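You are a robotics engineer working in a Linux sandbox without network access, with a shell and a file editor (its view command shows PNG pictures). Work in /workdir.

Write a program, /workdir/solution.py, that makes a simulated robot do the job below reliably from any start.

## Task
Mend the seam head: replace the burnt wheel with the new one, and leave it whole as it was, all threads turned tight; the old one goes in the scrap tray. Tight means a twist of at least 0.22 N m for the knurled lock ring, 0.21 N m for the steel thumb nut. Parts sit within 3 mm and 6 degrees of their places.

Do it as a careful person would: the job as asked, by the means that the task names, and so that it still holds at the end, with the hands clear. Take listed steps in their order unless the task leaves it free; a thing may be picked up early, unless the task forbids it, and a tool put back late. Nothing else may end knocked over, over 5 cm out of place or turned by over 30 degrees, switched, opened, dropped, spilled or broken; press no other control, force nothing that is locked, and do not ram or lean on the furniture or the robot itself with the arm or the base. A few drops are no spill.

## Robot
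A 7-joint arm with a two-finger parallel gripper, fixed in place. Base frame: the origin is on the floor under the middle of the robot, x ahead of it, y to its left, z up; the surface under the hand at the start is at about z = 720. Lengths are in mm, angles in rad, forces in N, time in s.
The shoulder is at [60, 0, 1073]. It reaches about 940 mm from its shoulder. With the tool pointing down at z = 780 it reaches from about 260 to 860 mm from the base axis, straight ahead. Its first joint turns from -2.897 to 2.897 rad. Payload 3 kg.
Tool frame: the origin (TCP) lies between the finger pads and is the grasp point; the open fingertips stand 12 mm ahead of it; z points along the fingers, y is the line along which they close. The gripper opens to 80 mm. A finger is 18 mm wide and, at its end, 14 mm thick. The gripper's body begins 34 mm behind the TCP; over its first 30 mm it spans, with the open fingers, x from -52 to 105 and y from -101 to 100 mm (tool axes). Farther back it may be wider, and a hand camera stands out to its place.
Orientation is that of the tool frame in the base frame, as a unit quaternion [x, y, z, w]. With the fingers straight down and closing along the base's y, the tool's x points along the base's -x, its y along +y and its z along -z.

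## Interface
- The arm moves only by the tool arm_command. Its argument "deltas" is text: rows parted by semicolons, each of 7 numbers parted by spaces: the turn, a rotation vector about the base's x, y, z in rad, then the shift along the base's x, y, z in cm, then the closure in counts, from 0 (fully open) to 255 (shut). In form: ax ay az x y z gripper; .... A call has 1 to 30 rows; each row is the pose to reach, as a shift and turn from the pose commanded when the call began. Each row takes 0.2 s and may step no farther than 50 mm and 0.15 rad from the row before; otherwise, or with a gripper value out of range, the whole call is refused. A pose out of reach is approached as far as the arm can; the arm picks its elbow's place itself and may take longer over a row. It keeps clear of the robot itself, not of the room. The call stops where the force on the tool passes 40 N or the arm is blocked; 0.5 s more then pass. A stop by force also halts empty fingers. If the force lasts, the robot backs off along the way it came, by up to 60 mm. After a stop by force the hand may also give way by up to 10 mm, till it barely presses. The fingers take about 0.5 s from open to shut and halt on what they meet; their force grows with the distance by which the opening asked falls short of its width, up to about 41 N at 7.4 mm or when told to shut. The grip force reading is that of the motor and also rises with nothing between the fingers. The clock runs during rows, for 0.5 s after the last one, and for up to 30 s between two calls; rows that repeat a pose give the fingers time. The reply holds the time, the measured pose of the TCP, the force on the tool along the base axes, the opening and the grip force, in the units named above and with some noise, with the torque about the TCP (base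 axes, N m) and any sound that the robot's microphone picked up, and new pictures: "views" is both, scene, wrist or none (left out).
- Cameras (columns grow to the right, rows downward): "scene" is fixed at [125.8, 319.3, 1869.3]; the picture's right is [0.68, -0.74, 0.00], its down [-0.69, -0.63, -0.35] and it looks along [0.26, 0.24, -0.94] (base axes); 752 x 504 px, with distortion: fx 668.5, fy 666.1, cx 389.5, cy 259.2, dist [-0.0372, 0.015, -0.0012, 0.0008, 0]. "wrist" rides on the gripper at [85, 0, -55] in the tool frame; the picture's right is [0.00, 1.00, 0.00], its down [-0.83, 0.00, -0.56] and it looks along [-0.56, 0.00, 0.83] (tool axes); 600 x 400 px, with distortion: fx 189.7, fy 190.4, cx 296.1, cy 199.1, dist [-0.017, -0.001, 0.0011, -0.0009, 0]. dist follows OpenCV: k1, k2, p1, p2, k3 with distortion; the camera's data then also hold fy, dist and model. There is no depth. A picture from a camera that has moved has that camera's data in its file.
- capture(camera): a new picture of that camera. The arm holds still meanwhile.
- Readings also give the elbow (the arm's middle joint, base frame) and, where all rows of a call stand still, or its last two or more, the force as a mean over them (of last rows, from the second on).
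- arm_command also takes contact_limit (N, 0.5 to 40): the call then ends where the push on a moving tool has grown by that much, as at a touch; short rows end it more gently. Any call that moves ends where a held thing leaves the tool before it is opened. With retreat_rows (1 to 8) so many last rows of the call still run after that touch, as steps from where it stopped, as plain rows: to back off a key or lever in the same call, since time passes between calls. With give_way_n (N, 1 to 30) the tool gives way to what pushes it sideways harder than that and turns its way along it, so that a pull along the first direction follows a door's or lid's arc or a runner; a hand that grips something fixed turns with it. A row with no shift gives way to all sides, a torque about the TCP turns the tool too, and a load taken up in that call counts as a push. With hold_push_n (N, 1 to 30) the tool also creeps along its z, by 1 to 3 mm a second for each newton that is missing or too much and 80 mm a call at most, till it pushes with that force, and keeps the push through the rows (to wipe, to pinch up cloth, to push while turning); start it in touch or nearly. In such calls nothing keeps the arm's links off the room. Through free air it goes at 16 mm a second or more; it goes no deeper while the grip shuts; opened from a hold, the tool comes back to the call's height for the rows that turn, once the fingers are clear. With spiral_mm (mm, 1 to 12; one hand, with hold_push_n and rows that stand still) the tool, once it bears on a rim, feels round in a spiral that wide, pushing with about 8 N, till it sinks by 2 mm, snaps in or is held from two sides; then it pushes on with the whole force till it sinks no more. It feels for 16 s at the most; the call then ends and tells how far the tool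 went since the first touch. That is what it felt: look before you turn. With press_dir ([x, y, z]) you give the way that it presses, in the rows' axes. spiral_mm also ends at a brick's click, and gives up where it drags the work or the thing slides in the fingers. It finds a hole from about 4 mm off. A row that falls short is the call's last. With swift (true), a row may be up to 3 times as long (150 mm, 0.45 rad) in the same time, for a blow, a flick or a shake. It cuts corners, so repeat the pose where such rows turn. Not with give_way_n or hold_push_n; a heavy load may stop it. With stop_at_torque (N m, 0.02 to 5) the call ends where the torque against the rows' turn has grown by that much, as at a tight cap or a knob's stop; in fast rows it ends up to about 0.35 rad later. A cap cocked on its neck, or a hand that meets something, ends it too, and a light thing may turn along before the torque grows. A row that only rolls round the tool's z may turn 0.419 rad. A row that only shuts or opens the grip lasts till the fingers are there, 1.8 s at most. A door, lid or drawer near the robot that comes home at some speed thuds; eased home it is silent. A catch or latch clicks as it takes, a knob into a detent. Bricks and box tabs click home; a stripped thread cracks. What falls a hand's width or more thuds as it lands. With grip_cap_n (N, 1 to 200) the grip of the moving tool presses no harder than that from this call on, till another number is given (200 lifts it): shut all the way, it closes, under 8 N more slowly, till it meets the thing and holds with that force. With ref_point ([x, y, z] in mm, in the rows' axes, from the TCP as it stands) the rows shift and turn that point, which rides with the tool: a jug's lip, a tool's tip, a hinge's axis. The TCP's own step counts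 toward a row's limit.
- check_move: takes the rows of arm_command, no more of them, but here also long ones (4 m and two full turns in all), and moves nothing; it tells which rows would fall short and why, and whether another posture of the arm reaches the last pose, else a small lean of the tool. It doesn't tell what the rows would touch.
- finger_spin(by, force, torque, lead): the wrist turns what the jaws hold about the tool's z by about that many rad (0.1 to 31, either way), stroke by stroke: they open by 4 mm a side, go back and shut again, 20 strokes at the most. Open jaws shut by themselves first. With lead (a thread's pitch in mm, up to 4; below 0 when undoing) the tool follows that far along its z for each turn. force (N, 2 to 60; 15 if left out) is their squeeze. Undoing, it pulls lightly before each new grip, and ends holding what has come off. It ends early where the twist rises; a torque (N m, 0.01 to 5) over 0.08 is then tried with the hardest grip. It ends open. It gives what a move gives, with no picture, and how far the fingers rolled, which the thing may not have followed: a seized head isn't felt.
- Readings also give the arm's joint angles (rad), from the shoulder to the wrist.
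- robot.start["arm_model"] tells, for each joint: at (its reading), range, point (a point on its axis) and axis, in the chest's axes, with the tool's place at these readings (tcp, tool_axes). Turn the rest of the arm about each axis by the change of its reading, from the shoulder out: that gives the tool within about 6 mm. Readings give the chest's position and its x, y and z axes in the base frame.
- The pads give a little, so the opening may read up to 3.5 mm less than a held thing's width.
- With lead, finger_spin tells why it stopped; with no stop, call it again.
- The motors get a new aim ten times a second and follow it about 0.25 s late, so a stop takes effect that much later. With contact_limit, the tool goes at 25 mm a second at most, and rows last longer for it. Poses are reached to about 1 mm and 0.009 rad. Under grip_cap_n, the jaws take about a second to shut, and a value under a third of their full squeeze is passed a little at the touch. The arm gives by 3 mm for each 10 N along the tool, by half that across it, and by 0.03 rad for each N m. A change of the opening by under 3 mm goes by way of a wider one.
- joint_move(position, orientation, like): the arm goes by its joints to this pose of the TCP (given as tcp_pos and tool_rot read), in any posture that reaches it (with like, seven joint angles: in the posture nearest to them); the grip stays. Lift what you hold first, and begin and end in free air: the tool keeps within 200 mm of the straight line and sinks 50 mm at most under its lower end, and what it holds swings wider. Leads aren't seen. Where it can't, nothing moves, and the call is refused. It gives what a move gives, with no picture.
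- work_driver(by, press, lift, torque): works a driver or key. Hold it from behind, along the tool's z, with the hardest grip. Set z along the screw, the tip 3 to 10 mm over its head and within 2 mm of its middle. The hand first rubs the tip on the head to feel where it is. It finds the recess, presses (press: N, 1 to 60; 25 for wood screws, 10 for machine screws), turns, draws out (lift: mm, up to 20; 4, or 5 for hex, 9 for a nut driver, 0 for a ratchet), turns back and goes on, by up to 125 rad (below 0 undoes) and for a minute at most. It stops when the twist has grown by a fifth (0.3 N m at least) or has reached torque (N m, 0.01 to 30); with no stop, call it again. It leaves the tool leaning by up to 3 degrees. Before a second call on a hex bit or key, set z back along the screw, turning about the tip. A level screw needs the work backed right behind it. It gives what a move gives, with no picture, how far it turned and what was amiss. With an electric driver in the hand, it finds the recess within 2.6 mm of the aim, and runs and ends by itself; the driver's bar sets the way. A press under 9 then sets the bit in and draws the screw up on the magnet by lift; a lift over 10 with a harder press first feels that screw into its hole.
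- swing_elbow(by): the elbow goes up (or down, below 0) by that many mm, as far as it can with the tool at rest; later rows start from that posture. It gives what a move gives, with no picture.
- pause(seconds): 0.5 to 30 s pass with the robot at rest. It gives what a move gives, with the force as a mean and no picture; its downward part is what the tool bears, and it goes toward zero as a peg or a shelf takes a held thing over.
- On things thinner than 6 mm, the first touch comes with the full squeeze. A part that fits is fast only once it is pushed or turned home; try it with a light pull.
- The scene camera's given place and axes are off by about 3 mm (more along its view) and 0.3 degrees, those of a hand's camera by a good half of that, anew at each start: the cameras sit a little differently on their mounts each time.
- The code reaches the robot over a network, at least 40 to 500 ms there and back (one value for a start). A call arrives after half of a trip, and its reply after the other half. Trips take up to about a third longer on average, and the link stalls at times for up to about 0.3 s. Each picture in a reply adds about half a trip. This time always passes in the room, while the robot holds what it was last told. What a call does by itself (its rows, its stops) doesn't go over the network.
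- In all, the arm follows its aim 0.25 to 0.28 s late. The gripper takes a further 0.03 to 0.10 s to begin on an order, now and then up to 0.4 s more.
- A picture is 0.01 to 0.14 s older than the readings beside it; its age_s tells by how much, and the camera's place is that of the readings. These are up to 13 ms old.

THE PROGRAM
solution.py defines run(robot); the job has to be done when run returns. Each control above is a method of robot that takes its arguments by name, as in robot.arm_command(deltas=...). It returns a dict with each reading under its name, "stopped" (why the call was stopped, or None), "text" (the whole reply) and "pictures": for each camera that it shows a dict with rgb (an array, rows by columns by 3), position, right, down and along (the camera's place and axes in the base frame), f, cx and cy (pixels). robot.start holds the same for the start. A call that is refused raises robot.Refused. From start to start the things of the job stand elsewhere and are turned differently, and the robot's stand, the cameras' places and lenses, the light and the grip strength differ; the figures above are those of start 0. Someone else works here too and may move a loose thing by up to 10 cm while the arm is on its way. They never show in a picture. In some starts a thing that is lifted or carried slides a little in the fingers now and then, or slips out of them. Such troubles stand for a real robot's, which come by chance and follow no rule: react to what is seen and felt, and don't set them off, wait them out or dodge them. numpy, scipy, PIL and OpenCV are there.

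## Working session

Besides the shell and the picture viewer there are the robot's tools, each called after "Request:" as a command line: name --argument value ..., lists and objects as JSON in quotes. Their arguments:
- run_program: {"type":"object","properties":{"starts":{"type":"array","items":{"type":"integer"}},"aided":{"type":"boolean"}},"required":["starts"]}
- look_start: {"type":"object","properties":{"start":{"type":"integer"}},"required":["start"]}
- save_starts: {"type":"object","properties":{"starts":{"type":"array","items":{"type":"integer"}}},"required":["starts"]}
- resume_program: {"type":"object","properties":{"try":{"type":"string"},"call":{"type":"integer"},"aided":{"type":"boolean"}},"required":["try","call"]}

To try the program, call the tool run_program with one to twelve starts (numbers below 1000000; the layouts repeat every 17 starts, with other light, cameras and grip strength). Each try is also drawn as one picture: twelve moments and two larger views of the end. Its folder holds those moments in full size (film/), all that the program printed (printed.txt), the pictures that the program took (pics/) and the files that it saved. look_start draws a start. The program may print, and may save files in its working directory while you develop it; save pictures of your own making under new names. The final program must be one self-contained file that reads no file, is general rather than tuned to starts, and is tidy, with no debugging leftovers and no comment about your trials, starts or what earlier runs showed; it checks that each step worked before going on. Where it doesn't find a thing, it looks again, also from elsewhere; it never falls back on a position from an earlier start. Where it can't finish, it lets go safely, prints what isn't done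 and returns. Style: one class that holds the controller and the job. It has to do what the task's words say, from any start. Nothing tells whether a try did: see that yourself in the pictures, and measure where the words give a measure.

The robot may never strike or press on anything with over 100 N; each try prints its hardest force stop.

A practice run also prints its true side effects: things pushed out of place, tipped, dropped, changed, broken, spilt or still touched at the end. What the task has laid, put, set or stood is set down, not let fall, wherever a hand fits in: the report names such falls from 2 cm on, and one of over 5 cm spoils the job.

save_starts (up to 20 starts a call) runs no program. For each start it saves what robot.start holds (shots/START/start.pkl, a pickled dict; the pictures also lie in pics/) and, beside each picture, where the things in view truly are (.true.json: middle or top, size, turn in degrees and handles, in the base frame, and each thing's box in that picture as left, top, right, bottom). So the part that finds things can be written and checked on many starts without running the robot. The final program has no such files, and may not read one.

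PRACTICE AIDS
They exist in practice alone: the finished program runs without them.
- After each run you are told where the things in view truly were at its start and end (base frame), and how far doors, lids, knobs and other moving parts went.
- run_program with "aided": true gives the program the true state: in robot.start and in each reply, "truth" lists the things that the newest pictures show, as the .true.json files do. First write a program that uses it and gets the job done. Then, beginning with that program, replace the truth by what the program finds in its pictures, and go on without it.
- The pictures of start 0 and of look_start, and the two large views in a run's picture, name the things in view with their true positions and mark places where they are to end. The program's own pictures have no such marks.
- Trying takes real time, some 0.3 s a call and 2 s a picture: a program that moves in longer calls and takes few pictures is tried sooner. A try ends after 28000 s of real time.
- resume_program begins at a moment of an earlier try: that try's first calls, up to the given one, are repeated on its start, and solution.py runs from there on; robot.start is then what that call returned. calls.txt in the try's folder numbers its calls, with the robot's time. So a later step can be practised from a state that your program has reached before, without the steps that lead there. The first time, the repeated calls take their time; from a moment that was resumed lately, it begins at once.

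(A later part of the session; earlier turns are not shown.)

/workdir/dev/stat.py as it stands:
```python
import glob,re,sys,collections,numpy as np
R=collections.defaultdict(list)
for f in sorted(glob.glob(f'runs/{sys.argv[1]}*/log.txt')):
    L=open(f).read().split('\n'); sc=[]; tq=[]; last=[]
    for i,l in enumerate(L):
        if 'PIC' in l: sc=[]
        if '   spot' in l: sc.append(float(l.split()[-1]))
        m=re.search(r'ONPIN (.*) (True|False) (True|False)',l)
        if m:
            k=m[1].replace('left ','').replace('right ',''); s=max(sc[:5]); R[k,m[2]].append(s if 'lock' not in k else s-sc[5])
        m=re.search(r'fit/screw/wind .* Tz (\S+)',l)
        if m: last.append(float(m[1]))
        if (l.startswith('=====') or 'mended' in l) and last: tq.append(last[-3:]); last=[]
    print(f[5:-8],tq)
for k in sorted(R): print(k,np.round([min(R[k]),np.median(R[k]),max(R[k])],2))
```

Request:
run_program --starts '[71,72,73,74,75,76,77,78,79,80,81,82]' --aided true

```text
start 71: the program ran to its end; ended at 1345 s after 685 calls; force stops 0; side effects: none; picture: runs/040_start71/film.png
truly, at the start (base frame, mm): new wheel middle [652.0, 518.0, 731.0], turned -113.0 degrees; clamp flange middle [650.0, 250.0, 808.0], turned -90.0 degrees; fibre washer middle [650.0, 250.0, 818.0], turned -90.0 degrees; water swivel middle [650.0, 250.0, 854.0], turned -90.0 degrees; bearing bridge middle [650.0, 250.0, 873.0], turned -90.0 degrees; knurled lock ring middle [650.0, 250.0, 831.0], turned -90.0 degrees; steel thumb nut middle [650.0, 335.0, 888.0], turned -90.0 degrees; steel thumb nut middle [650.0, 165.0, 888.0], turned -90.0 degrees; burnt wheel middle [650.0, 250.0, 791.0], turned -90.0 degrees; scrap tray top [769.0, 43.0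, 724.0], turned -116.0 degrees; scrap tray middle [769.0, 43.0, 732.0], turned -116.0 degrees
truly, at the end (base frame, mm): new wheel middle [650.0, 250.0, 791.0], turned -90.0 degrees; clamp flange middle [650.0, 250.0, 808.0], turned -86.0 degrees; fibre washer middle [650.0, 250.0, 818.0], turned -89.0 degrees; water swivel middle [650.0, 250.0, 854.0], turned -88.0 degrees; bearing bridge middle [651.0, 250.0, 873.0], turned -90.0 degrees; knurled lock ring middle [650.0, 250.0, 831.0], turned -128.0 degrees; steel thumb nut middle [650.0, 335.0, 888.0], turned -158.0 degrees; steel thumb nut middle [650.0, 165.0, 888.0], turned -111.0 degrees; burnt wheel middle [767.0, 43.0, 735.0], turned -87.0 degrees; scrap tray top [769.0, 43.0, 724.0], turned -116.0 degrees; scrap tray middle [769.0, 43.0, 732.0], turned -116.0 degrees; leaflet middle [902.0, 438.0, 853.0], turned -104.0 degrees
Trying again: the new wheel slipped out.
Trying again: the knurled lock ring slipped out.
Trying again: the water swivel slipped out.
The seam head is mended.

start 72: the program ran to its end; ended at 1266 s after 554 calls; force stops 1, the hardest at 40 N; side effects: none; picture: runs/040_start72/film.png
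truly, at the start (base frame, mm): new wheel middle [588.0, 140.0, 731.0], turned -106.0 degrees; clamp flange middle [700.0, 0.0, 808.0], turned -90.0 degrees; fibre washer middle [700.0, 0.0, 818.0], turned -90.0 degrees; water swivel middle [700.0, 0.0, 854.0], turned -90.0 degrees; bearing bridge middle [700.0, 0.0, 873.0], turned -90.0 degrees; knurled lock ring middle [700.0, 0.0, 831.0], turned -90.0 degrees; steel thumb nut middle [700.0, 85.0, 888.0], turned -90.0 degrees; steel thumb nut middle [700.0, -85.0, 888.0], turned -90.0 degrees; burnt wheel middle [700.0, 0.0, 791.0], turned -90.0 degrees; scrap tray top [752.0, -306.0, 724.0], turned -94.0 degrees
truly, at the end (base frame, mm): new wheel middle [700.0, 0.0, 791.0], turned 1.0 degrees; clamp flange middle [700.0, 0.0, 808.0], turned -90.0 degrees; fibre washer middle [700.0, 0.0, 818.0], turned -90.0 degrees; water swivel middle [700.0, 0.0, 854.0], turned -90.0 degrees; bearing bridge middle [700.0, -1.0, 873.0], turned -90.0 degrees; knurled lock ring middle [700.0, 0.0, 831.0], turned -127.0 degrees; steel thumb nut middle [700.0, 85.0, 888.0], turned -115.0 degrees; steel thumb nut middle [700.0, -85.0, 888.0], turned -111.0 degrees; burnt wheel middle [752.0, -305.0, 735.0], turned -114.0 degrees; scrap tray top [752.0, -306.0, 724.0], turned -94.0 degrees; scrap tray middle [752.0, -306.0, 732.0], turned -94.0 degrees; leaflet middle [933.0, 215.0, 853.0], turned -108.0 degrees
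The seam head is mended.

start 73: the program ran to its end; ended at 1310 s after 597 calls; force stops 0; side effects: none; picture: runs/040_start73/film.png
truly, at the start (base frame, mm): new wheel middle [586.0, 288.0, 731.0], turned 4.0 degrees; clamp flange middle [700.0, 200.0, 808.0], turned -90.0 degrees; fibre washer middle [700.0, 200.0, 818.0], turned -90.0 degrees; water swivel middle [700.0, 200.0, 854.0], turned -90.0 degrees; bearing bridge middle [700.0, 200.0, 873.0], turned -90.0 degrees; knurled lock ring middle [700.0, 200.0, 831.0], turned -90.0 degrees; steel thumb nut middle [700.0, 285.0, 888.0], turned -90.0 degrees; steel thumb nut middle [700.0, 115.0, 888.0], turned -90.0 degrees; burnt wheel middle [700.0, 200.0, 791.0], turned -90.0 degrees; scrap tray top [809.0, -21.0, 724.0], turned -93.0 degrees
truly, at the end (base frame, mm): new wheel middle [700.0, 200.0, 791.0], turned 0.0 degrees; clamp flange middle [700.0, 200.0, 808.0], turned -146.0 degrees; fibre washer middle [700.0, 200.0, 818.0], turned -88.0 degrees; water swivel middle [700.0, 200.0, 854.0], turned -85.0 degrees; bearing bridge middle [700.0, 199.0, 873.0], turned -90.0 degrees; knurled lock ring middle [700.0, 200.0, 831.0], turned -129.0 degrees; steel thumb nut middle [700.0, 285.0, 888.0], turned -160.0 degrees; steel thumb nut middle [700.0, 115.0, 888.0], turned -114.0 degrees; burnt wheel middle [809.0, -21.0, 735.0], turned -91.0 degrees; scrap tray top [809.0, -21.0, 724.0], turned -93.0 degrees; scrap tray middle [809.0, -21.0, 732.0], turned -93.0 degrees; leaflet middle [896.0, 307.0, 853.0], turned -95.0 degrees
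Trying again: the clamp flange slipped out.
The seam head is mended.

start 74: the program ran to its end; ended at 1111 s after 576 calls; force stops 0; side effects: none; picture: runs/040_start74/film.png
truly, at the start (base frame, mm): new wheel middle [713.0, 353.0, 731.0], turned 43.0 degrees; clamp flange middle [650.0, 150.0, 808.0], turned -90.0 degrees; fibre washer middle [650.0, 150.0, 818.0], turned -90.0 degrees; water swivel middle [650.0, 150.0, 854.0], turned -90.0 degrees; bearing bridge middle [650.0, 150.0, 873.0], turned -90.0 degrees; knurled lock ring middle [650.0, 150.0, 831.0], turned -90.0 degrees; steel thumb nut middle [650.0, 235.0, 888.0], turned -90.0 degrees; steel thumb nut middle [650.0, 65.0, 888.0], turned -90.0 degrees; burnt wheel middle [650.0, 150.0, 791.0], turned -90.0 degrees; scrap tray top [711.0, -38.0, 724.0], turned -87.0 degrees
truly, at the end (base frame, mm): new wheel middle [650.0, 150.0, 791.0], turned 90.0 degrees; clamp flange middle [650.0, 150.0, 808.0], turned -90.0 degrees; fibre washer middle [650.0, 150.0, 818.0], turned -88.0 degrees; water swivel middle [650.0, 150.0, 854.0], turned -90.0 degrees; bearing bridge middle [650.0, 150.0, 873.0], turned -90.0 degrees; knurled lock ring middle [650.0, 150.0, 831.0], turned -38.0 degrees; steel thumb nut middle [650.0, 235.0, 888.0], turned -109.0 degrees; steel thumb nut middle [650.0, 65.0, 888.0], turned -109.0 degrees; burnt wheel middle [711.0, -39.0, 735.0], turned -108.0 degrees; scrap tray top [711.0, -38.0, 724.0], turned -87.0 degrees; scrap tray middle [711.0, -38.0, 732.0], turned -87.0 degrees; leaflet middle [927.0, 340.0, 853.0], turned -95.0 degrees
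Trying again: the knurled lock ring was not between the fingers.
The seam head is mended.

start 75: the program ran to its end; ended at 1121 s after 577 calls; force stops 0; side effects: none; picture: runs/040_start75/film.png
truly, at the start (base frame, mm): new wheel middle [651.0, 264.0, 731.0], turned 147.0 degrees; clamp flange middle [700.0, 50.0, 808.0], turned -90.0 degrees; fibre washer middle [700.0, 50.0, 818.0], turned -90.0 degrees; water swivel middle [700.0, 50.0, 854.0], turned -90.0 degrees; bearing bridge middle [700.0, 50.0, 873.0], turned -90.0 degrees; knurled lock ring middle [700.0, 50.0, 831.0], turned -90.0 degrees; steel thumb nut middle [700.0, 135.0, 888.0], turned -90.0 degrees; steel thumb nut middle [700.0, -35.0, 888.0], turned -90.0 degrees; burnt wheel middle [700.0, 50.0, 791.0], turned -90.0 degrees; scrap tray top [606.0, -218.0, 724.0], turned -63.0 degrees
truly, at the end (base frame, mm): new wheel middle [700.0, 50.0, 791.0], turned -180.0 degrees; clamp flange middle [700.0, 50.0, 808.0], turned -89.0 degrees; fibre washer middle [700.0, 50.0, 818.0], turned -67.0 degrees; water swivel middle [700.0, 50.0, 854.0], turned -90.0 degrees; bearing bridge middle [701.0, 49.0, 873.0], turned -90.0 degrees; knurled lock ring middle [700.0, 50.0, 831.0], turned -129.0 degrees; steel thumb nut middle [700.0, 135.0, 888.0], turned -112.0 degrees; steel thumb nut middle [700.0, -35.0, 888.0], turned -120.0 degrees; burnt wheel middle [605.0, -217.0, 735.0], turned -171.0 degrees; scrap tray top [606.0, -218.0, 724.0], turned -63.0 degrees; scrap tray middle [606.0, -218.0, 732.0], turned -63.0 degrees; leaflet middle [954.0, 173.0, 853.0], turned -95.0 degrees
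The seam head is mended.

start 76: the program ran to its end; ended at 1167 s after 563 calls; force stops 0; side effects: none; picture: runs/040_start76/film.png
truly, at the start (base frame, mm): new wheel middle [724.0, 179.0, 731.0], turned 104.0 degrees; clamp flange middle [650.0, 0.0, 808.0], turned -90.0 degrees; water swivel middle [650.0, 0.0, 854.0], turned -90.0 degrees; bearing bridge middle [650.0, 0.0, 873.0], turned -90.0 degrees; knurled lock ring middle [650.0, 0.0, 831.0], turned -90.0 degrees; steel thumb nut middle [650.0, 85.0, 888.0], turned -90.0 degrees; steel thumb nut middle [650.0, -85.0, 888.0], turned -90.0 degrees; burnt wheel middle [650.0, 0.0, 791.0], turned -90.0 degrees; scrap tray top [699.0, -302.0, 724.0], turned -55.0 degrees
truly, at the end (base frame, mm): new wheel middle [650.0, 0.0, 791.0], turned 180.0 degrees; clamp flange middle [650.0, 0.0, 808.0], turned -90.0 degrees; fibre washer middle [650.0, 0.0, 818.0], turned -113.0 degrees; water swivel middle [650.0, 0.0, 854.0], turned -91.0 degrees; bearing bridge middle [650.0, 1.0, 873.0], turned -90.0 degrees; knurled lock ring middle [650.0, 0.0, 831.0], turned -126.0 degrees; steel thumb nut middle [650.0, 85.0, 888.0], turned -113.0 degrees; steel thumb nut middle [650.0, -85.0, 888.0], turned -112.0 degrees; burnt wheel middle [699.0, -301.0, 735.0], turned -115.0 degrees; scrap tray top [699.0, -302.0, 724.0], turned -55.0 degrees; scrap tray middle [699.0, -302.0, 732.0], turned -55.0 degrees
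The seam head is mended.

start 77: the program ran to its end; ended at 1161 s after 637 calls; force stops 0; side effects: none; picture: runs/040_start77/film.png
truly, at the start (base frame, mm): new wheel middle [652.0, 299.0, 731.0], turned 140.0 degrees; clamp flange middle [700.0, 100.0, 808.0], turned -90.0 degrees; fibre washer middle [700.0, 100.0, 818.0], turned -90.0 degrees; water swivel middle [700.0, 100.0, 854.0], turned -90.0 degrees; bearing bridge middle [700.0, 100.0, 873.0], turned -90.0 degrees; knurled lock ring middle [700.0, 100.0, 831.0], turned -90.0 degrees; steel thumb nut middle [700.0, 185.0, 888.0], turned -90.0 degrees; steel thumb nut middle [700.0, 15.0, 888.0], turned -90.0 degrees; burnt wheel middle [700.0, 100.0, 791.0], turned -90.0 degrees; scrap tray top [556.0, -59.0, 724.0], turned -125.0 degrees
truly, at the end (base frame, mm): new wheel middle [700.0, 100.0, 791.0], turned -180.0 degrees; clamp flange middle [700.0, 100.0, 808.0], turned -90.0 degrees; fibre washer middle [700.0, 100.0, 818.0], turned -90.0 degrees; water swivel middle [700.0, 100.0, 854.0], turned -90.0 degrees; bearing bridge middle [699.0, 100.0, 873.0], turned -90.0 degrees; knurled lock ring middle [700.0, 100.0, 831.0], turned 6.0 degrees; steel thumb nut middle [700.0, 185.0, 888.0], turned -113.0 degrees; steel thumb nut middle [700.0, 15.0, 888.0], turned -116.0 degrees; burnt wheel middle [555.0, -59.0, 735.0], turned -111.0 degrees; scrap tray top [556.0, -59.0, 724.0], turned -125.0 degrees; scrap tray middle [556.0, -59.0, 732.0], turned -125.0 degrees
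Trying again: the knurled lock ring slipped out.
The seam head is mended.

start 78: the program ran to its end; ended at 1323 s after 739 calls; force stops 1, the hardest at 40 N; side effects: none; picture: runs/040_start78/film.png
truly, at the start (base frame, mm): new wheel middle [356.0, 733.0, 731.0], turned -146.0 degrees; clamp flange middle [460.0, 601.0, 808.0], turned -45.0 degrees; fibre washer middle [460.0, 601.0, 818.0], turned -45.0 degrees; water swivel middle [460.0, 601.0, 854.0], turned -45.0 degrees; bearing bridge middle [460.0, 601.0, 873.0], turned -45.0 degrees; knurled lock ring middle [460.0, 601.0, 831.0], turned -45.0 degrees; steel thumb nut middle [400.0, 661.0, 888.0], turned -45.0 degrees; steel thumb nut middle [520.0, 541.0, 888.0], turned -45.0 degrees; burnt wheel middle [460.0, 601.0, 791.0], turned -45.0 degrees; scrap tray top [658.0, 351.0, 724.0], turned -67.0 degrees
truly, at the end (base frame, mm): new wheel middle [459.0, 601.0, 791.0], turned -46.0 degrees; clamp flange middle [459.0, 601.0, 808.0], turned -52.0 degrees; water swivel middle [459.0, 601.0, 854.0], turned -45.0 degrees; bearing bridge middle [460.0, 601.0, 873.0], turned -45.0 degrees; knurled lock ring middle [460.0, 601.0, 831.0], turned 23.0 degrees; steel thumb nut middle [400.0, 661.0, 888.0], turned -66.0 degrees; steel thumb nut middle [520.0, 541.0, 888.0], turned -71.0 degrees; burnt wheel middle [657.0, 351.0, 735.0], turned -136.0 degrees; scrap tray top [658.0, 351.0, 724.0], turned -67.0 degrees; scrap tray middle [658.0, 351.0, 732.0], turned -67.0 degrees
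Trying again: the knurled lock ring slipped out.
Trying again: the hand was pushed off the knurled lock ring.
Trying again: the new wheel needs another grasp.
Trying again: the clamp flange slipped out.
The seam head is mended.

start 79: the program ran to its end; ended at 1074 s after 573 calls; force stops 0; side effects: none; picture: runs/040_start79/film.png
truly, at the start (base frame, mm): new wheel middle [442.0, 736.0, 731.0], turned -175.0 degrees; clamp flange middle [530.0, 530.0, 808.0], turned -45.0 degrees; fibre washer middle [530.0, 530.0, 818.0], turned -45.0 degrees; water swivel middle [530.0, 530.0, 854.0], turned -45.0 degrees; bearing bridge middle [530.0, 530.0, 873.0], turned -45.0 degrees; knurled lock ring middle [530.0, 530.0, 831.0], turned -45.0 degrees; steel thumb nut middle [470.0, 590.0, 888.0], turned -45.0 degrees; steel thumb nut middle [591.0, 470.0, 888.0], turned -45.0 degrees; burnt wheel middle [530.0, 530.0, 791.0], turned -45.0 degrees; scrap tray top [732.0, 284.0, 724.0], turned -66.0 degrees
truly, at the end (base frame, mm): new wheel middle [531.0, 530.0, 791.0], turned -135.0 degrees; clamp flange middle [531.0, 530.0, 808.0], turned -45.0 degrees; fibre washer middle [531.0, 530.0, 818.0], turned -45.0 degrees; water swivel middle [530.0, 530.0, 854.0], turned -45.0 degrees; bearing bridge middle [531.0, 530.0, 873.0], turned -45.0 degrees; knurled lock ring middle [530.0, 530.0, 831.0], turned 49.0 degrees; steel thumb nut middle [470.0, 590.0, 888.0], turned -68.0 degrees; steel thumb nut middle [591.0, 470.0, 888.0], turned -68.0 degrees; burnt wheel middle [730.0, 284.0, 735.0], turned -113.0 degrees; scrap tray top [732.0, 284.0, 724.0], turned -66.0 degrees; scrap tray middle [732.0, 284.0, 732.0], turned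 -66.0 degrees
The seam head is mended.

start 80: the program ran to its end; ended at 1278 s after 661 calls; force stops 0; side effects: none; picture: runs/040_start80/film.png
truly, at the start (base frame, mm): new wheel middle [733.0, 331.0, 731.0], turned -7.0 degrees; clamp flange middle [700.0, 150.0, 808.0], turned -90.0 degrees; fibre washer middle [700.0, 150.0, 818.0], turned -90.0 degrees; water swivel middle [700.0, 150.0, 854.0], turned -90.0 degrees; bearing bridge middle [700.0, 150.0, 873.0], turned -90.0 degrees; knurled lock ring middle [700.0, 150.0, 831.0], turned -90.0 degrees; steel thumb nut middle [700.0, 235.0, 888.0], turned -90.0 degrees; steel thumb nut middle [700.0, 65.0, 888.0], turned -90.0 degrees; burnt wheel middle [700.0, 150.0, 791.0], turned -90.0 degrees; scrap tray top [788.0, -105.0, 724.0], turned -103.0 degrees
truly, at the end (base frame, mm): new wheel middle [700.0, 150.0, 791.0], turned 90.0 degrees; clamp flange middle [700.0, 150.0, 808.0], turned -89.0 degrees; fibre washer middle [700.0, 150.0, 818.0], turned -92.0 degrees; water swivel middle [700.0, 150.0, 854.0], turned -90.0 degrees; bearing bridge middle [699.0, 149.0, 873.0], turned -90.0 degrees; knurled lock ring middle [700.0, 150.0, 831.0], turned 7.0 degrees; steel thumb nut middle [700.0, 235.0, 888.0], turned -111.0 degrees; steel thumb nut middle [700.0, 65.0, 888.0], turned -116.0 degrees; burnt wheel middle [787.0, -106.0, 735.0], turned -99.0 degrees; scrap tray top [788.0, -105.0, 724.0], turned -103.0 degrees; scrap tray middle [788.0, -105.0, 732.0], turned -103.0 degrees
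Trying again: a place was out of reach.
Trying again: the new wheel needs another grasp.
The seam head is mended.

start 81: the program ran to its end; ended at 1143 s after 558 calls; force stops 0; side effects: none; picture: runs/040_start81/film.png
truly, at the start (base frame, mm): new wheel middle [720.0, 228.0, 731.0], turned -154.0 degrees; clamp flange middle [700.0, 50.0, 808.0], turned -90.0 degrees; fibre washer middle [700.0, 50.0, 818.0], turned -90.0 degrees; water swivel middle [700.0, 50.0, 854.0], turned -90.0 degrees; bearing bridge middle [700.0, 50.0, 873.0], turned -90.0 degrees; knurled lock ring middle [700.0, 50.0, 831.0], turned -90.0 degrees; steel thumb nut middle [700.0, 135.0, 888.0], turned -90.0 degrees; steel thumb nut middle [700.0, -35.0, 888.0], turned -90.0 degrees; burnt wheel middle [700.0, 50.0, 791.0], turned -90.0 degrees; scrap tray top [803.0, -201.0, 724.0], turned -64.0 degrees
truly, at the end (base frame, mm): new wheel middle [700.0, 50.0, 791.0], turned -90.0 degrees; clamp flange middle [700.0, 50.0, 808.0], turned -89.0 degrees; fibre washer middle [700.0, 50.0, 818.0], turned -89.0 degrees; water swivel middle [700.0, 50.0, 854.0], turned -90.0 degrees; bearing bridge middle [700.0, 49.0, 873.0], turned -90.0 degrees; knurled lock ring middle [700.0, 50.0, 831.0], turned -128.0 degrees; steel thumb nut middle [700.0, 135.0, 888.0], turned -115.0 degrees; steel thumb nut middle [700.0, -35.0, 888.0], turned -113.0 degrees; burnt wheel middle [803.0, -201.0, 735.0], turned -107.0 degrees; scrap tray top [803.0, -201.0, 724.0], turned -64.0 degrees; scrap tray middle [803.0, -201.0, 732.0], turned -64.0 degrees; leaflet middle [1001.0, 189.0, 853.0], turned -99.0 degrees
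The seam head is mended.

start 82: the program ran to its end; ended at 1128 s after 549 calls; force stops 0; side effects: none; picture: runs/040_start82/film.png
truly, at the start (base frame, mm): new wheel middle [730.0, 240.0, 731.0], turned 13.0 degrees; clamp flange middle [700.0, 50.0, 808.0], turned -90.0 degrees; fibre washer middle [700.0, 50.0, 818.0], turned -90.0 degrees; water swivel middle [700.0, 50.0, 854.0], turned -90.0 degrees; bearing bridge middle [700.0, 50.0, 873.0], turned -90.0 degrees; knurled lock ring middle [700.0, 50.0, 831.0], turned -90.0 degrees; steel thumb nut middle [700.0, 135.0, 888.0], turned -90.0 degrees; steel thumb nut middle [700.0, -35.0, 888.0], turned -90.0 degrees; burnt wheel middle [700.0, 50.0, 791.0], turned -90.0 degrees; scrap tray top [572.0, -196.0, 724.0], turned -113.0 degrees
truly, at the end (base frame, mm): new wheel middle [700.0, 50.0, 791.0], turned 90.0 degrees; clamp flange middle [700.0, 50.0, 808.0], turned -89.0 degrees; fibre washer middle [700.0, 50.0, 818.0], turned -90.0 degrees; water swivel middle [700.0, 50.0, 854.0], turned -90.0 degrees; bearing bridge middle [699.0, 49.0, 873.0], turned -90.0 degrees; knurled lock ring middle [700.0, 50.0, 831.0], turned -126.0 degrees; steel thumb nut middle [700.0, 135.0, 888.0], turned -114.0 degrees; steel thumb nut middle [700.0, -35.0, 888.0], turned -113.0 degrees; burnt wheel middle [571.0, -195.0, 735.0], turned 174.0 degrees; scrap tray top [572.0, -196.0, 724.0], turned -113.0 degrees; scrap tray middle [572.0, -196.0, 732.0], turned -113.0 degrees; leaflet middle [936.0, 244.0, 853.0], turned -92.0 degrees
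The seam head is mended.
```

```bash
cd /workdir && cmp core.py dev/core_040.py && cp core.py solution.py && wc -l solution.py && python dev/stat.py 040; sed -n 1,330p solution.py
```

```text
1349 solution.py
040_start71 [[0.28, 0.34, 0.36], [0.23, 0.42, 0.41], [0.23, 0.38, 0.44]]
040_start72 [[0.32, 0.35, 0.36], [0.26, 0.22, 0.6], [0.24, 0.41, 0.33]]
040_start73 [[0.31, 0.4, 0.34], [0.3, 0.42, 0.4], [0.28, 0.36, 0.51]]
040_start74 [[0.25, 0.33, 0.38], [0.11, 0.35, 0.34], [0.1, 0.34, 0.37]]
040_start75 [[0.32, 0.35, 0.39], [0.21, 0.2, 0.47], [0.12, 0.08, 0.55]]
040_start76 [[0.28, 0.35, 0.33], [0.27, 0.41, 0.47], [0.21, 0.41, 0.35]]
040_start77 [[0.32, 0.36, 0.38], [0.22, 0.39, 0.48], [0.16, 0.31, 0.58]]
040_start78 [[0.26, 0.34, 0.35], [0.26, 0.39, 0.45], [0.31, 0.36, 0.45]]
040_start79 [[0.32, 0.4, 0.35], [0.35, 0.29, 0.46], [0.35, 0.19, 0.45]]
040_start80 [[0.3, 0.4, 0.34], [0.16, 0.37, 0.38], [0.18, 0.21, 0.58]]
040_start81 [[0.27, 0.34, 0.36], [0.32, 0.38, 0.43], [0.33, 0.17, 0.45]]
040_start82 [[0.29, 0.34, 0.33], [0.19, 0.33, 0.54], [0.35, 0.26, 0.48]]
"""Replaces the burnt wheel of a seam welder head and builds the head up again.

Lengths are in mm and angles in rad, in the base frame. A thing's pose is (x, y, z of its foot,
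yaw). A stance of the tool is (x, y, z, yaw, lean), the lean being about the fingers' closing line.
The head's own axes point away from the robot, along the bridge, and up from the table.
"""
from contextlib import suppress
from operator import attrgetter, itemgetter
from types import SimpleNamespace

import cv2
import numpy as np
from numpy.linalg import norm
from scipy import ndimage
from scipy.optimize import least_squares
from scipy.spatial.transform import Rotation

DEG = np.pi / 180
RISE, TURN = np.eye(5)[2:4]
LEAN = 45 * DEG     # keeps the palm off the spindle while the fingers reach down along it
LEANS = np.array([-25, 0, 25, 50]) * DEG    # what the table leaves room for
POST = 85           # from the spindle to each post
PALM = 34           # from the TCP back to the palm
CLEAR = 220         # height of the TCP at which a held part passes over the head
LOW = 70            # and that at which it passes over what lies on the table
REACH = 820         # from the shoulder, at the table's height
OPEN = 80
TIGHT = 0.33        # N m aimed at, well over what either thread needs
SNUG = 0.27         # N m that will do where the fingers can give no more
ROLL = 0.38         # the longest row that turns about the tool's axis alone
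TRIES = 6
CELL = 5
MAP_REACH = 600

# Hue (shifted so that red doesn't wrap), saturation and value: lowest and highest.
COLOURS = {
    'yellow': ((38, 110, 50), (54, 255, 255)),
    'red': ((8, 125, 35), (25, 255, 255)),
    'copper': ((24, 25, 40), (52, 255, 255)),
    'brass': ((28, 25, 35), (58, 255, 255)),
    'brown': ((0, 25, 0), (42, 210, 150)),
    'steel': ((0, 0, 45), (180, 75, 255)),
    'black': ((0, 0, 0), (180, 110, 130)),
}

# half, radius, height: the footprint, a rectangle widened all round, and how tall it stands.
# rims (radius, z, y) and frames (half x, half y, z): the edges that show from above.
# body (radius, from z, to z), waist: the cylinders that make a round part, and the height to grip it at.
# seat, pin: heights of the foot when fitted and of the tip of the pin that it goes over.
# roll, lean, step: the tool's attitude for fitting it, and the turns of the grasp that serve as well.
# hold, gap, width: the TCP's height over the foot, the opening to come down with, and that when held.
# pitch, thread: the lead and the length of its thread.
KINDS = {
    'nut': dict(colour='steel', radius=15, height=18, rims=[(14.85, 18, 0), (4.7, 18, 0)],
                body=[(8, 0, 7), (15, 7, 18)], waist=12.5, reversible=False, seat=159, pin=172,
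                roll=67.5 * DEG, step=45 * DEG, hold=17.5, gap=42, width=(25, 31.5), pitch=1.25, thread=7.3),
    'bridge': dict(colour='yellow', half=(15, 100), height=12, frames=[(15, 100, 12)],
                   rims=[(6.7, 12, 0), (4.8, 12, POST), (4.8, 12, -POST)], seat=147, pin=172,
                   roll=90 * DEG, step=180 * DEG, hold=14.5, gap=46, width=(26, 32)),
    'swivel': dict(colour='brass', radius=17, height=24, rims=[(13.85, 24, 0), (7, 24, 0)],
                   body=[(14, 0, 24), (17, 7, 17)], waist=12, seat=122, pin=162,
                   roll=90 * DEG, hold=16, gap=48, width=(26, 36)),
    'ring': dict(colour='black', radius=22, height=15, rims=[(21.9, 15, 0), (9.2, 15, 0)],
                 body=[(22, 0, 15)], waist=7.5, seat=103, pin=162,
                 roll=112.5 * DEG, step=45 * DEG, hold=19, gap=54, width=(37.5, 45.5), pitch=1.5, thread=9),
    'washer': dict(colour='red', radius=20, height=9, rims=[(19.9, 9, 0), (9.2, 9, 0)],
                   body=[(20, 0, 9)], waist=4.5, seat=94, pin=162,
                   lean=LEAN, step=45 * DEG, hold=15.8, gap=50, width=(34, 42)),
    'flange': dict(colour='steel', radius=26, height=12, rims=[(25.9, 12, 0), (9.3, 12, 0)],
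                   body=[(26, 0, 12)], waist=6, seat=82, pin=162,
                   lean=LEAN, step=45 * DEG, hold=16, gap=64, width=(47, 54)),
    'wheel': dict(colour='copper', radius=44.5, height=22, rims=[(44.5, 6.5, 0), (22.9, 22, 0)],
                  frames=[(10.3, 10.3, 22)], body=[(44.5, 0, 8), (23, 8, 22)], waist=17, reversible=False,
                  seat=60, pin=162, lean=LEAN, step=90 * DEG, hold=24.5, gap=58, width=(42, 48)),
    'tray': dict(colour='red', half=(75, 65), height=25, frames=[(75, 65, 25)]),
}
PLAIN = dict(half=(0, 0), radius=0, rims=[], frames=[], reversible=True, roll=180 * DEG, lean=0, step=15 * DEG,
             gap=OPEN, thread=0)
TRAY_FLOOR = 4
PLATE = (55, 110, 13)   # half sizes and height of the head's base plate
BOLTS = [(x, y, 0) for x in (-43, 43) for y in (-98, 98)]
SHANK = 20              # length of the square on the spindle that the wheel sits on

score_of = itemgetter(-1)
block_of = attrgetter('pose', 'half', 'radius', 'height')


def attitude(stance):
    return Rotation.from_euler('ZY', stance[3:]) * Rotation.from_quat([0, 1, 0, 0])


def upright(stance):
    return np.append(stance[:4], 0)


def fold(angle, period=2 * np.pi):
    """The angle less the nearest whole number of periods."""
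    return (angle + period / 2) % period - period / 2


def placed(points, pose):
    """Points given in a thing's own axes, in the base frame."""
    return np.asarray(points) @ Rotation.from_euler('z', pose[3]).as_matrix().T + pose[:3]


def lattice(*ticks):
    return np.stack(np.meshgrid(*ticks, indexing='ij'), -1)


def circle(radius, z, y=0.0, x=0.0):
    """Edge points, each paired with one a little farther along the edge."""
    angles = np.linspace(0, 2 * np.pi, int(np.clip(3 * radius, 16, 64)), endpoint=False)[:, None] + [0, 0.01]
    return np.stack([x + radius * np.cos(angles), y + radius * np.sin(angles), np.full_like(angles, z)], -1)


def rectangle(half_x, half_y, z):
    """Edge points, each paired with one a little farther along the edge."""
    corners = np.array([[half_x, half_y, z], [-half_x, half_y, z], [-half_x, -half_y, z], [half_x, -half_y, z]])
    sides = []
    for start, end in zip(corners, np.roll(corners, -1, 0)):
        shares = np.linspace(0.1, 0.9, int(np.clip(norm(end - start) / 5, 8, 32)))[:, None] + [0, 0.001]
        sides.append(start + shares[..., None] * (end - start))
    return np.concatenate(sides)


def edges_of(thing, pose):
    """The edges of a thing that show from above. Points on a round thing's rims don't turn with it."""
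    rims = [placed(circle(*rim), pose * [1, 1, 1, not thing.radius]) for rim in thing.rims]
    return np.concatenate(rims + [placed(rectangle(*frame), pose) for frame in thing.frames])


def contour(part, axis, sight):
    """The edges of a round part that show from a direction, about its waist, with its axis as given."""
    slant = np.clip(axis @ sight / norm(sight), -1, 1)
    pieces = [circle(radius, z) for radius, *ends in part.body for z in ends]
    if not part.frames:
        pieces += [circle(part.rims[1][0], z) for z in (0, part.height)]
    pieces += [lattice([0], [-radius, radius], np.arange(low + 1, high, 2)).reshape(-1, 1, 3) + [[0, 0, 0], [0, 0, 0.1]]
               for radius, low, high in part.body if abs(slant) < 0.9]
    pairs = np.concatenate(pieces)
    rays = pairs[:, :1] + np.arange(1, 2 * part.radius)[:, None] * [np.sqrt(1 - slant ** 2), 0, slant]
    hidden = np.any([(norm(rays[..., :2], axis=2) < radius - 0.1) & (rays[..., 2] > low) & (rays[..., 2] < high)
                     for radius, low, high in part.body], (0, 2))
    across = np.cross(axis, sight + 1e-6)
    across /= norm(across)
    return (pairs[~hidden] - [0, 0, part.waist]) @ np.array([np.cross(across, axis), across, axis])


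def tilt_of(axis):
    return np.arccos(np.clip(axis[2], -1, 1))


def resting_height(part, tilt):
    """How high the waist of a round part lies over its lowest point."""
    return max(radius * abs(np.sin(tilt)) + (part.waist - z) * np.cos(tilt)
               for radius, *ends in part.body for z in ends)


def block_distance(points, pose, half, radius, height):
    """Distance of points from an upright block with rounded corners; below zero inside it."""
    local = (points - pose[:3]) @ Rotation.from_euler('z', pose[3]).as_matrix()
    over = np.abs(local[..., :2]) - half
    aside = norm(np.maximum(over, 0), axis=-1) + np.minimum(over.max(-1), 0) - radius
    above = local[..., 2] - height
    return np.hypot(np.maximum(aside, 0), np.maximum(above, 0)) + np.minimum(np.maximum(aside, above), 0)


def block_corners(pose, half, radius, height):
    corners = lattice([-half[0], half[0]], [-half[1], half[1]], [0, height]).reshape(-1, 1, 3)
    return placed(corners + circle(radius, 0)[:, 0], pose).reshape(-1, 3)


def hand_points(gap):
    """Points on the fingers, palm, camera and wrist, in tool axes."""
    sides = np.array([-1, 1])
    across = np.linspace(-101, 101, 15)
    pieces = [lattice([-9, 9], sides * (gap / 2 + 14), [12, -8]), lattice([-10, 10], sides * (gap / 2 + 26), [-25]),
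              lattice([-18, 0, 18], across, [-PALM]), lattice([-30, 30], across, [-50, -95]),
              lattice([-52], np.linspace(-45, 45, 7), [-45, -70, -95]),
              lattice(np.linspace(55, 110, 5), [-24, -8, 8, 24], [-46, -85])]
    pieces += [circle(58, z)[::4, 0] for z in (-110, -160, -210, -260)]
    return np.concatenate([piece.reshape(-1, 3) for piece in pieces])


def coloured(rgb, colour):
    hsv = cv2.cvtColor(rgb, cv2.COLOR_RGB2HSV)
    hsv[..., 0] = (hsv[..., 0] + 20) % 180
    return (cv2.inRange(hsv, *COLOURS[colour]) > 0).astype(np.float32)


def in_view(picture, pixels):
    return cv2.remap(picture['clear'], pixels.astype(np.float32), None, cv2.INTER_NEAREST) > 0


def local_mean(values, seen, kernel, weights=1):
    """The mean under a kernel, of what is seen; it fades where most of the kernel is hidden."""
    def spread(image, pattern):
        return cv2.filter2D(image.astype(np.float32), -1, pattern.astype(np.float32), borderType=cv2.BORDER_CONSTANT)
    return spread(values * seen, kernel * weights) / np.maximum(spread(seen, kernel), 0.6 * kernel.sum())


def grain(rgb):
    """How clearly an edge runs through each pixel (0 to 1), with twice the angle of its normal."""
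    smooth = cv2.GaussianBlur(np.sqrt(rgb.astype(np.float32)), (0, 0), 0.8)
    slope = np.gradient(smooth, axis=0) + 1j * np.gradient(smooth, axis=1)
    return (slope ** 2).sum(2) / ((np.abs(slope) ** 2).sum(2) + 0.03)


def nearest_edges(rgb, pixels, normals, reach):
    """For each pixel the edge that lies near it along its normal, and how clear that is (0 to 1)."""
    ticks = np.arange(-reach - 2, reach + 2.01, 0.25)
    spots = (pixels[:, None] + ticks[:, None] * normals[:, None]).astype(np.float32)
    profiles = cv2.remap(rgb.astype(np.float32), spots, None, cv2.INTER_CUBIC, borderMode=cv2.BORDER_REPLICATE)
    slopes = 4 * norm(ndimage.gaussian_filter1d(profiles, 2.5, axis=1, order=1), axis=2)
    peaks = (slopes > np.roll(slopes, 1, 1)) & (slopes >= np.roll(slopes, -1, 1)) & (np.abs(ticks) <= reach)
    best = (np.sqrt(slopes) * peaks * np.exp(-(ticks / reach) ** 2)).argmax(1).clip(1, len(ticks) - 2)
    before, top, after = (slopes[np.arange(len(best)), best + k] for k in (-1, 0, 1))
    shifts = ticks[best] + np.clip((before - after) / np.minimum(before - 2 * top + after, -1e-6), -1, 1) / 8
    return pixels + shifts[:, None] * normals, np.clip((top - 3) / 12, 0, 1) * peaks.any(1)


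class SeamHeadRepair:
    """The controller and the job.

    InterruptedError breaks off one attempt at moving a part; RuntimeError ends the job.
    """

    def __init__(self, robot):
        self.robot = robot
        self.troubles = (RuntimeError, InterruptedError, robot.Refused)
        self.now = robot.start
        self.shoulder = np.array(robot.start['arm_model']['point'][0][:2])
        self.gap = OPEN
        self.held = self.grip = None
        self.mount = np.zeros(6)
        self.head = self.room = self.table_tint = None
        self.read_tool(self.bearing(self.now['tcp_pos']) + 45 * DEG)
        self.sync()
        self.stack = [self.thing('clamp flange', 'flange'), self.thing('fibre washer', 'washer'),
                      self.thing('knurled lock ring', 'ring'), self.thing('water swivel', 'swivel'),
                      self.thing('bearing bridge', 'bridge'), self.thing('left thumb nut', 'nut', side=POST),
                      self.thing('right thumb nut', 'nut', side=-POST)]
        self.washer, self.bridge = self.stack[1], self.stack[4]
        self.burnt = self.thing('burnt wheel', 'wheel', colour='brown')
        self.wheel = self.thing('new wheel', 'wheel')
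        self.tray = self.thing('scrap tray', 'tray')
        self.things = [*self.stack, self.burnt, self.wheel, self.tray]
        self.steps = [(part, self.park, 'take off') for part in (*self.stack[::-1], self.burnt)]
        self.steps += [(self.burnt, self.scrap, 'scrap')]
        self.steps += [(part, self.fit, 'fit') for part in (self.wheel, *self.stack)]

    @staticmethod
    def thing(name, kind, side=0, **changes):
        return SimpleNamespace(**{**PLAIN, **KINDS[kind], **changes}, name=name, kind=kind, side=side,
                               pose=None, on_pin=False, astray=False, doubted=False, lowest=-np.inf, tried_yaws=[])

    # ---- moving ----

    def bearing(self, place):
        return np.arctan2(place[1] - self.shoulder[1], place[0] - self.shoulder[0])

    def read_tool(self, near_yaw):
        self.tool_rot = Rotation.from_quat(self.now['tool_rot'])
        yaw, lean, _ = (self.tool_rot * attitude(np.zeros(5)).inv()).as_euler('ZYX')
        self.tool = np.array([*self.now['tcp_pos'], near_yaw + fold(yaw - near_yaw), lean])

    def sync(self):
        """Counts the next rows from where the tool truly is."""
        self.aim, self.aim_rot = self.tool, self.tool_rot

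    def rows_text(self, rows):
        lines = []
        for stance, gap in rows:
            span = stance - self.aim
            turn = (attitude(stance) * self.aim_rot.inv()).as_rotvec()
            if turn[2] * span[3] < -1:
                turn *= 1 - 2 * np.pi / norm(turn)
            numbers = [*turn, *span[:3] / 10]
            lines.append(' '.join(f'{n:.5f}' for n in numbers) + f' {round(255 * (1 - gap / OPEN))}')
        return '; '.join(lines)

    def send(self, rows, **options):
        """Runs rows of (stance, gap) and tells whether they all ran."""
        (last, self.gap), height = rows[-1], self.aim[2]
        self.now = self.robot.arm_command(deltas=self.rows_text(rows), **options)
        self.read_tool((self.aim[3] + last[3]) / 2)
        whole = not self.now['stopped'] and 'out of reach' not in self.now['text']
        if whole and 'hold_push_n' not in options:
            self.aim, self.aim_rot = last, attitude(last)
        else:
            self.sync()
        if self.held and self.now['gripper_width'] < self.held.width[0] - 3:
            part = self.held
            part.pose, part.on_pin, part.astray, self.held = self.held_pose(), False, True, None
            raise InterruptedError(f'the {part.name} slipped out')
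        if 'leant on' in self.now['text'] and last[2] < height:
            raise InterruptedError('the arm touched something')
        return whole

    @staticmethod
    def path(start, goal, gap, stride=45, swing=0.13):
        span = goal - start
        count = int(np.ceil(max(norm(span[:3]) / stride, norm(span[3:]) / swing, 1)))
        return [(start + span * k / count, gap) for k in range(1, count + 1)]

    def follow(self, rows, **options):
        return all(self.send(rows[k:k + 30], **options) for k in range(0, len(rows), 30))

    def move(self, goal, stride=45, **options):
        return self.follow(self.path(self.aim, goal, self.gap, stride), **options)

    def roll(self, goal, gap, then=()):
        """Opens to a gap and turns about the upright tool's axis."""
        start = np.array([*goal[:3], self.aim[3], 0])
        return self.follow([(self.aim, gap), (start, gap), *self.path(start, goal, gap, swing=ROLL), *then])

    def jaws(self, gap):
        if gap != self.gap or gap and abs(gap - self.now['gripper_width']) > 3:
            self.send([(self.aim, gap)])

    def in_reach(self, *stances):
        """Whether the arm can pass through the stances, and lean a little more at the last."""
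        stances += (stances[-1] * [1, 1, 1, 1, 1.08],)
        try:
            reply = self.robot.check_move(deltas=self.rows_text([(stance, self.gap) for stance in stances]))
        except self.robot.Refused:
            return False
        return 'fall short' not in reply['text']

    def aloft(self, stance):
```

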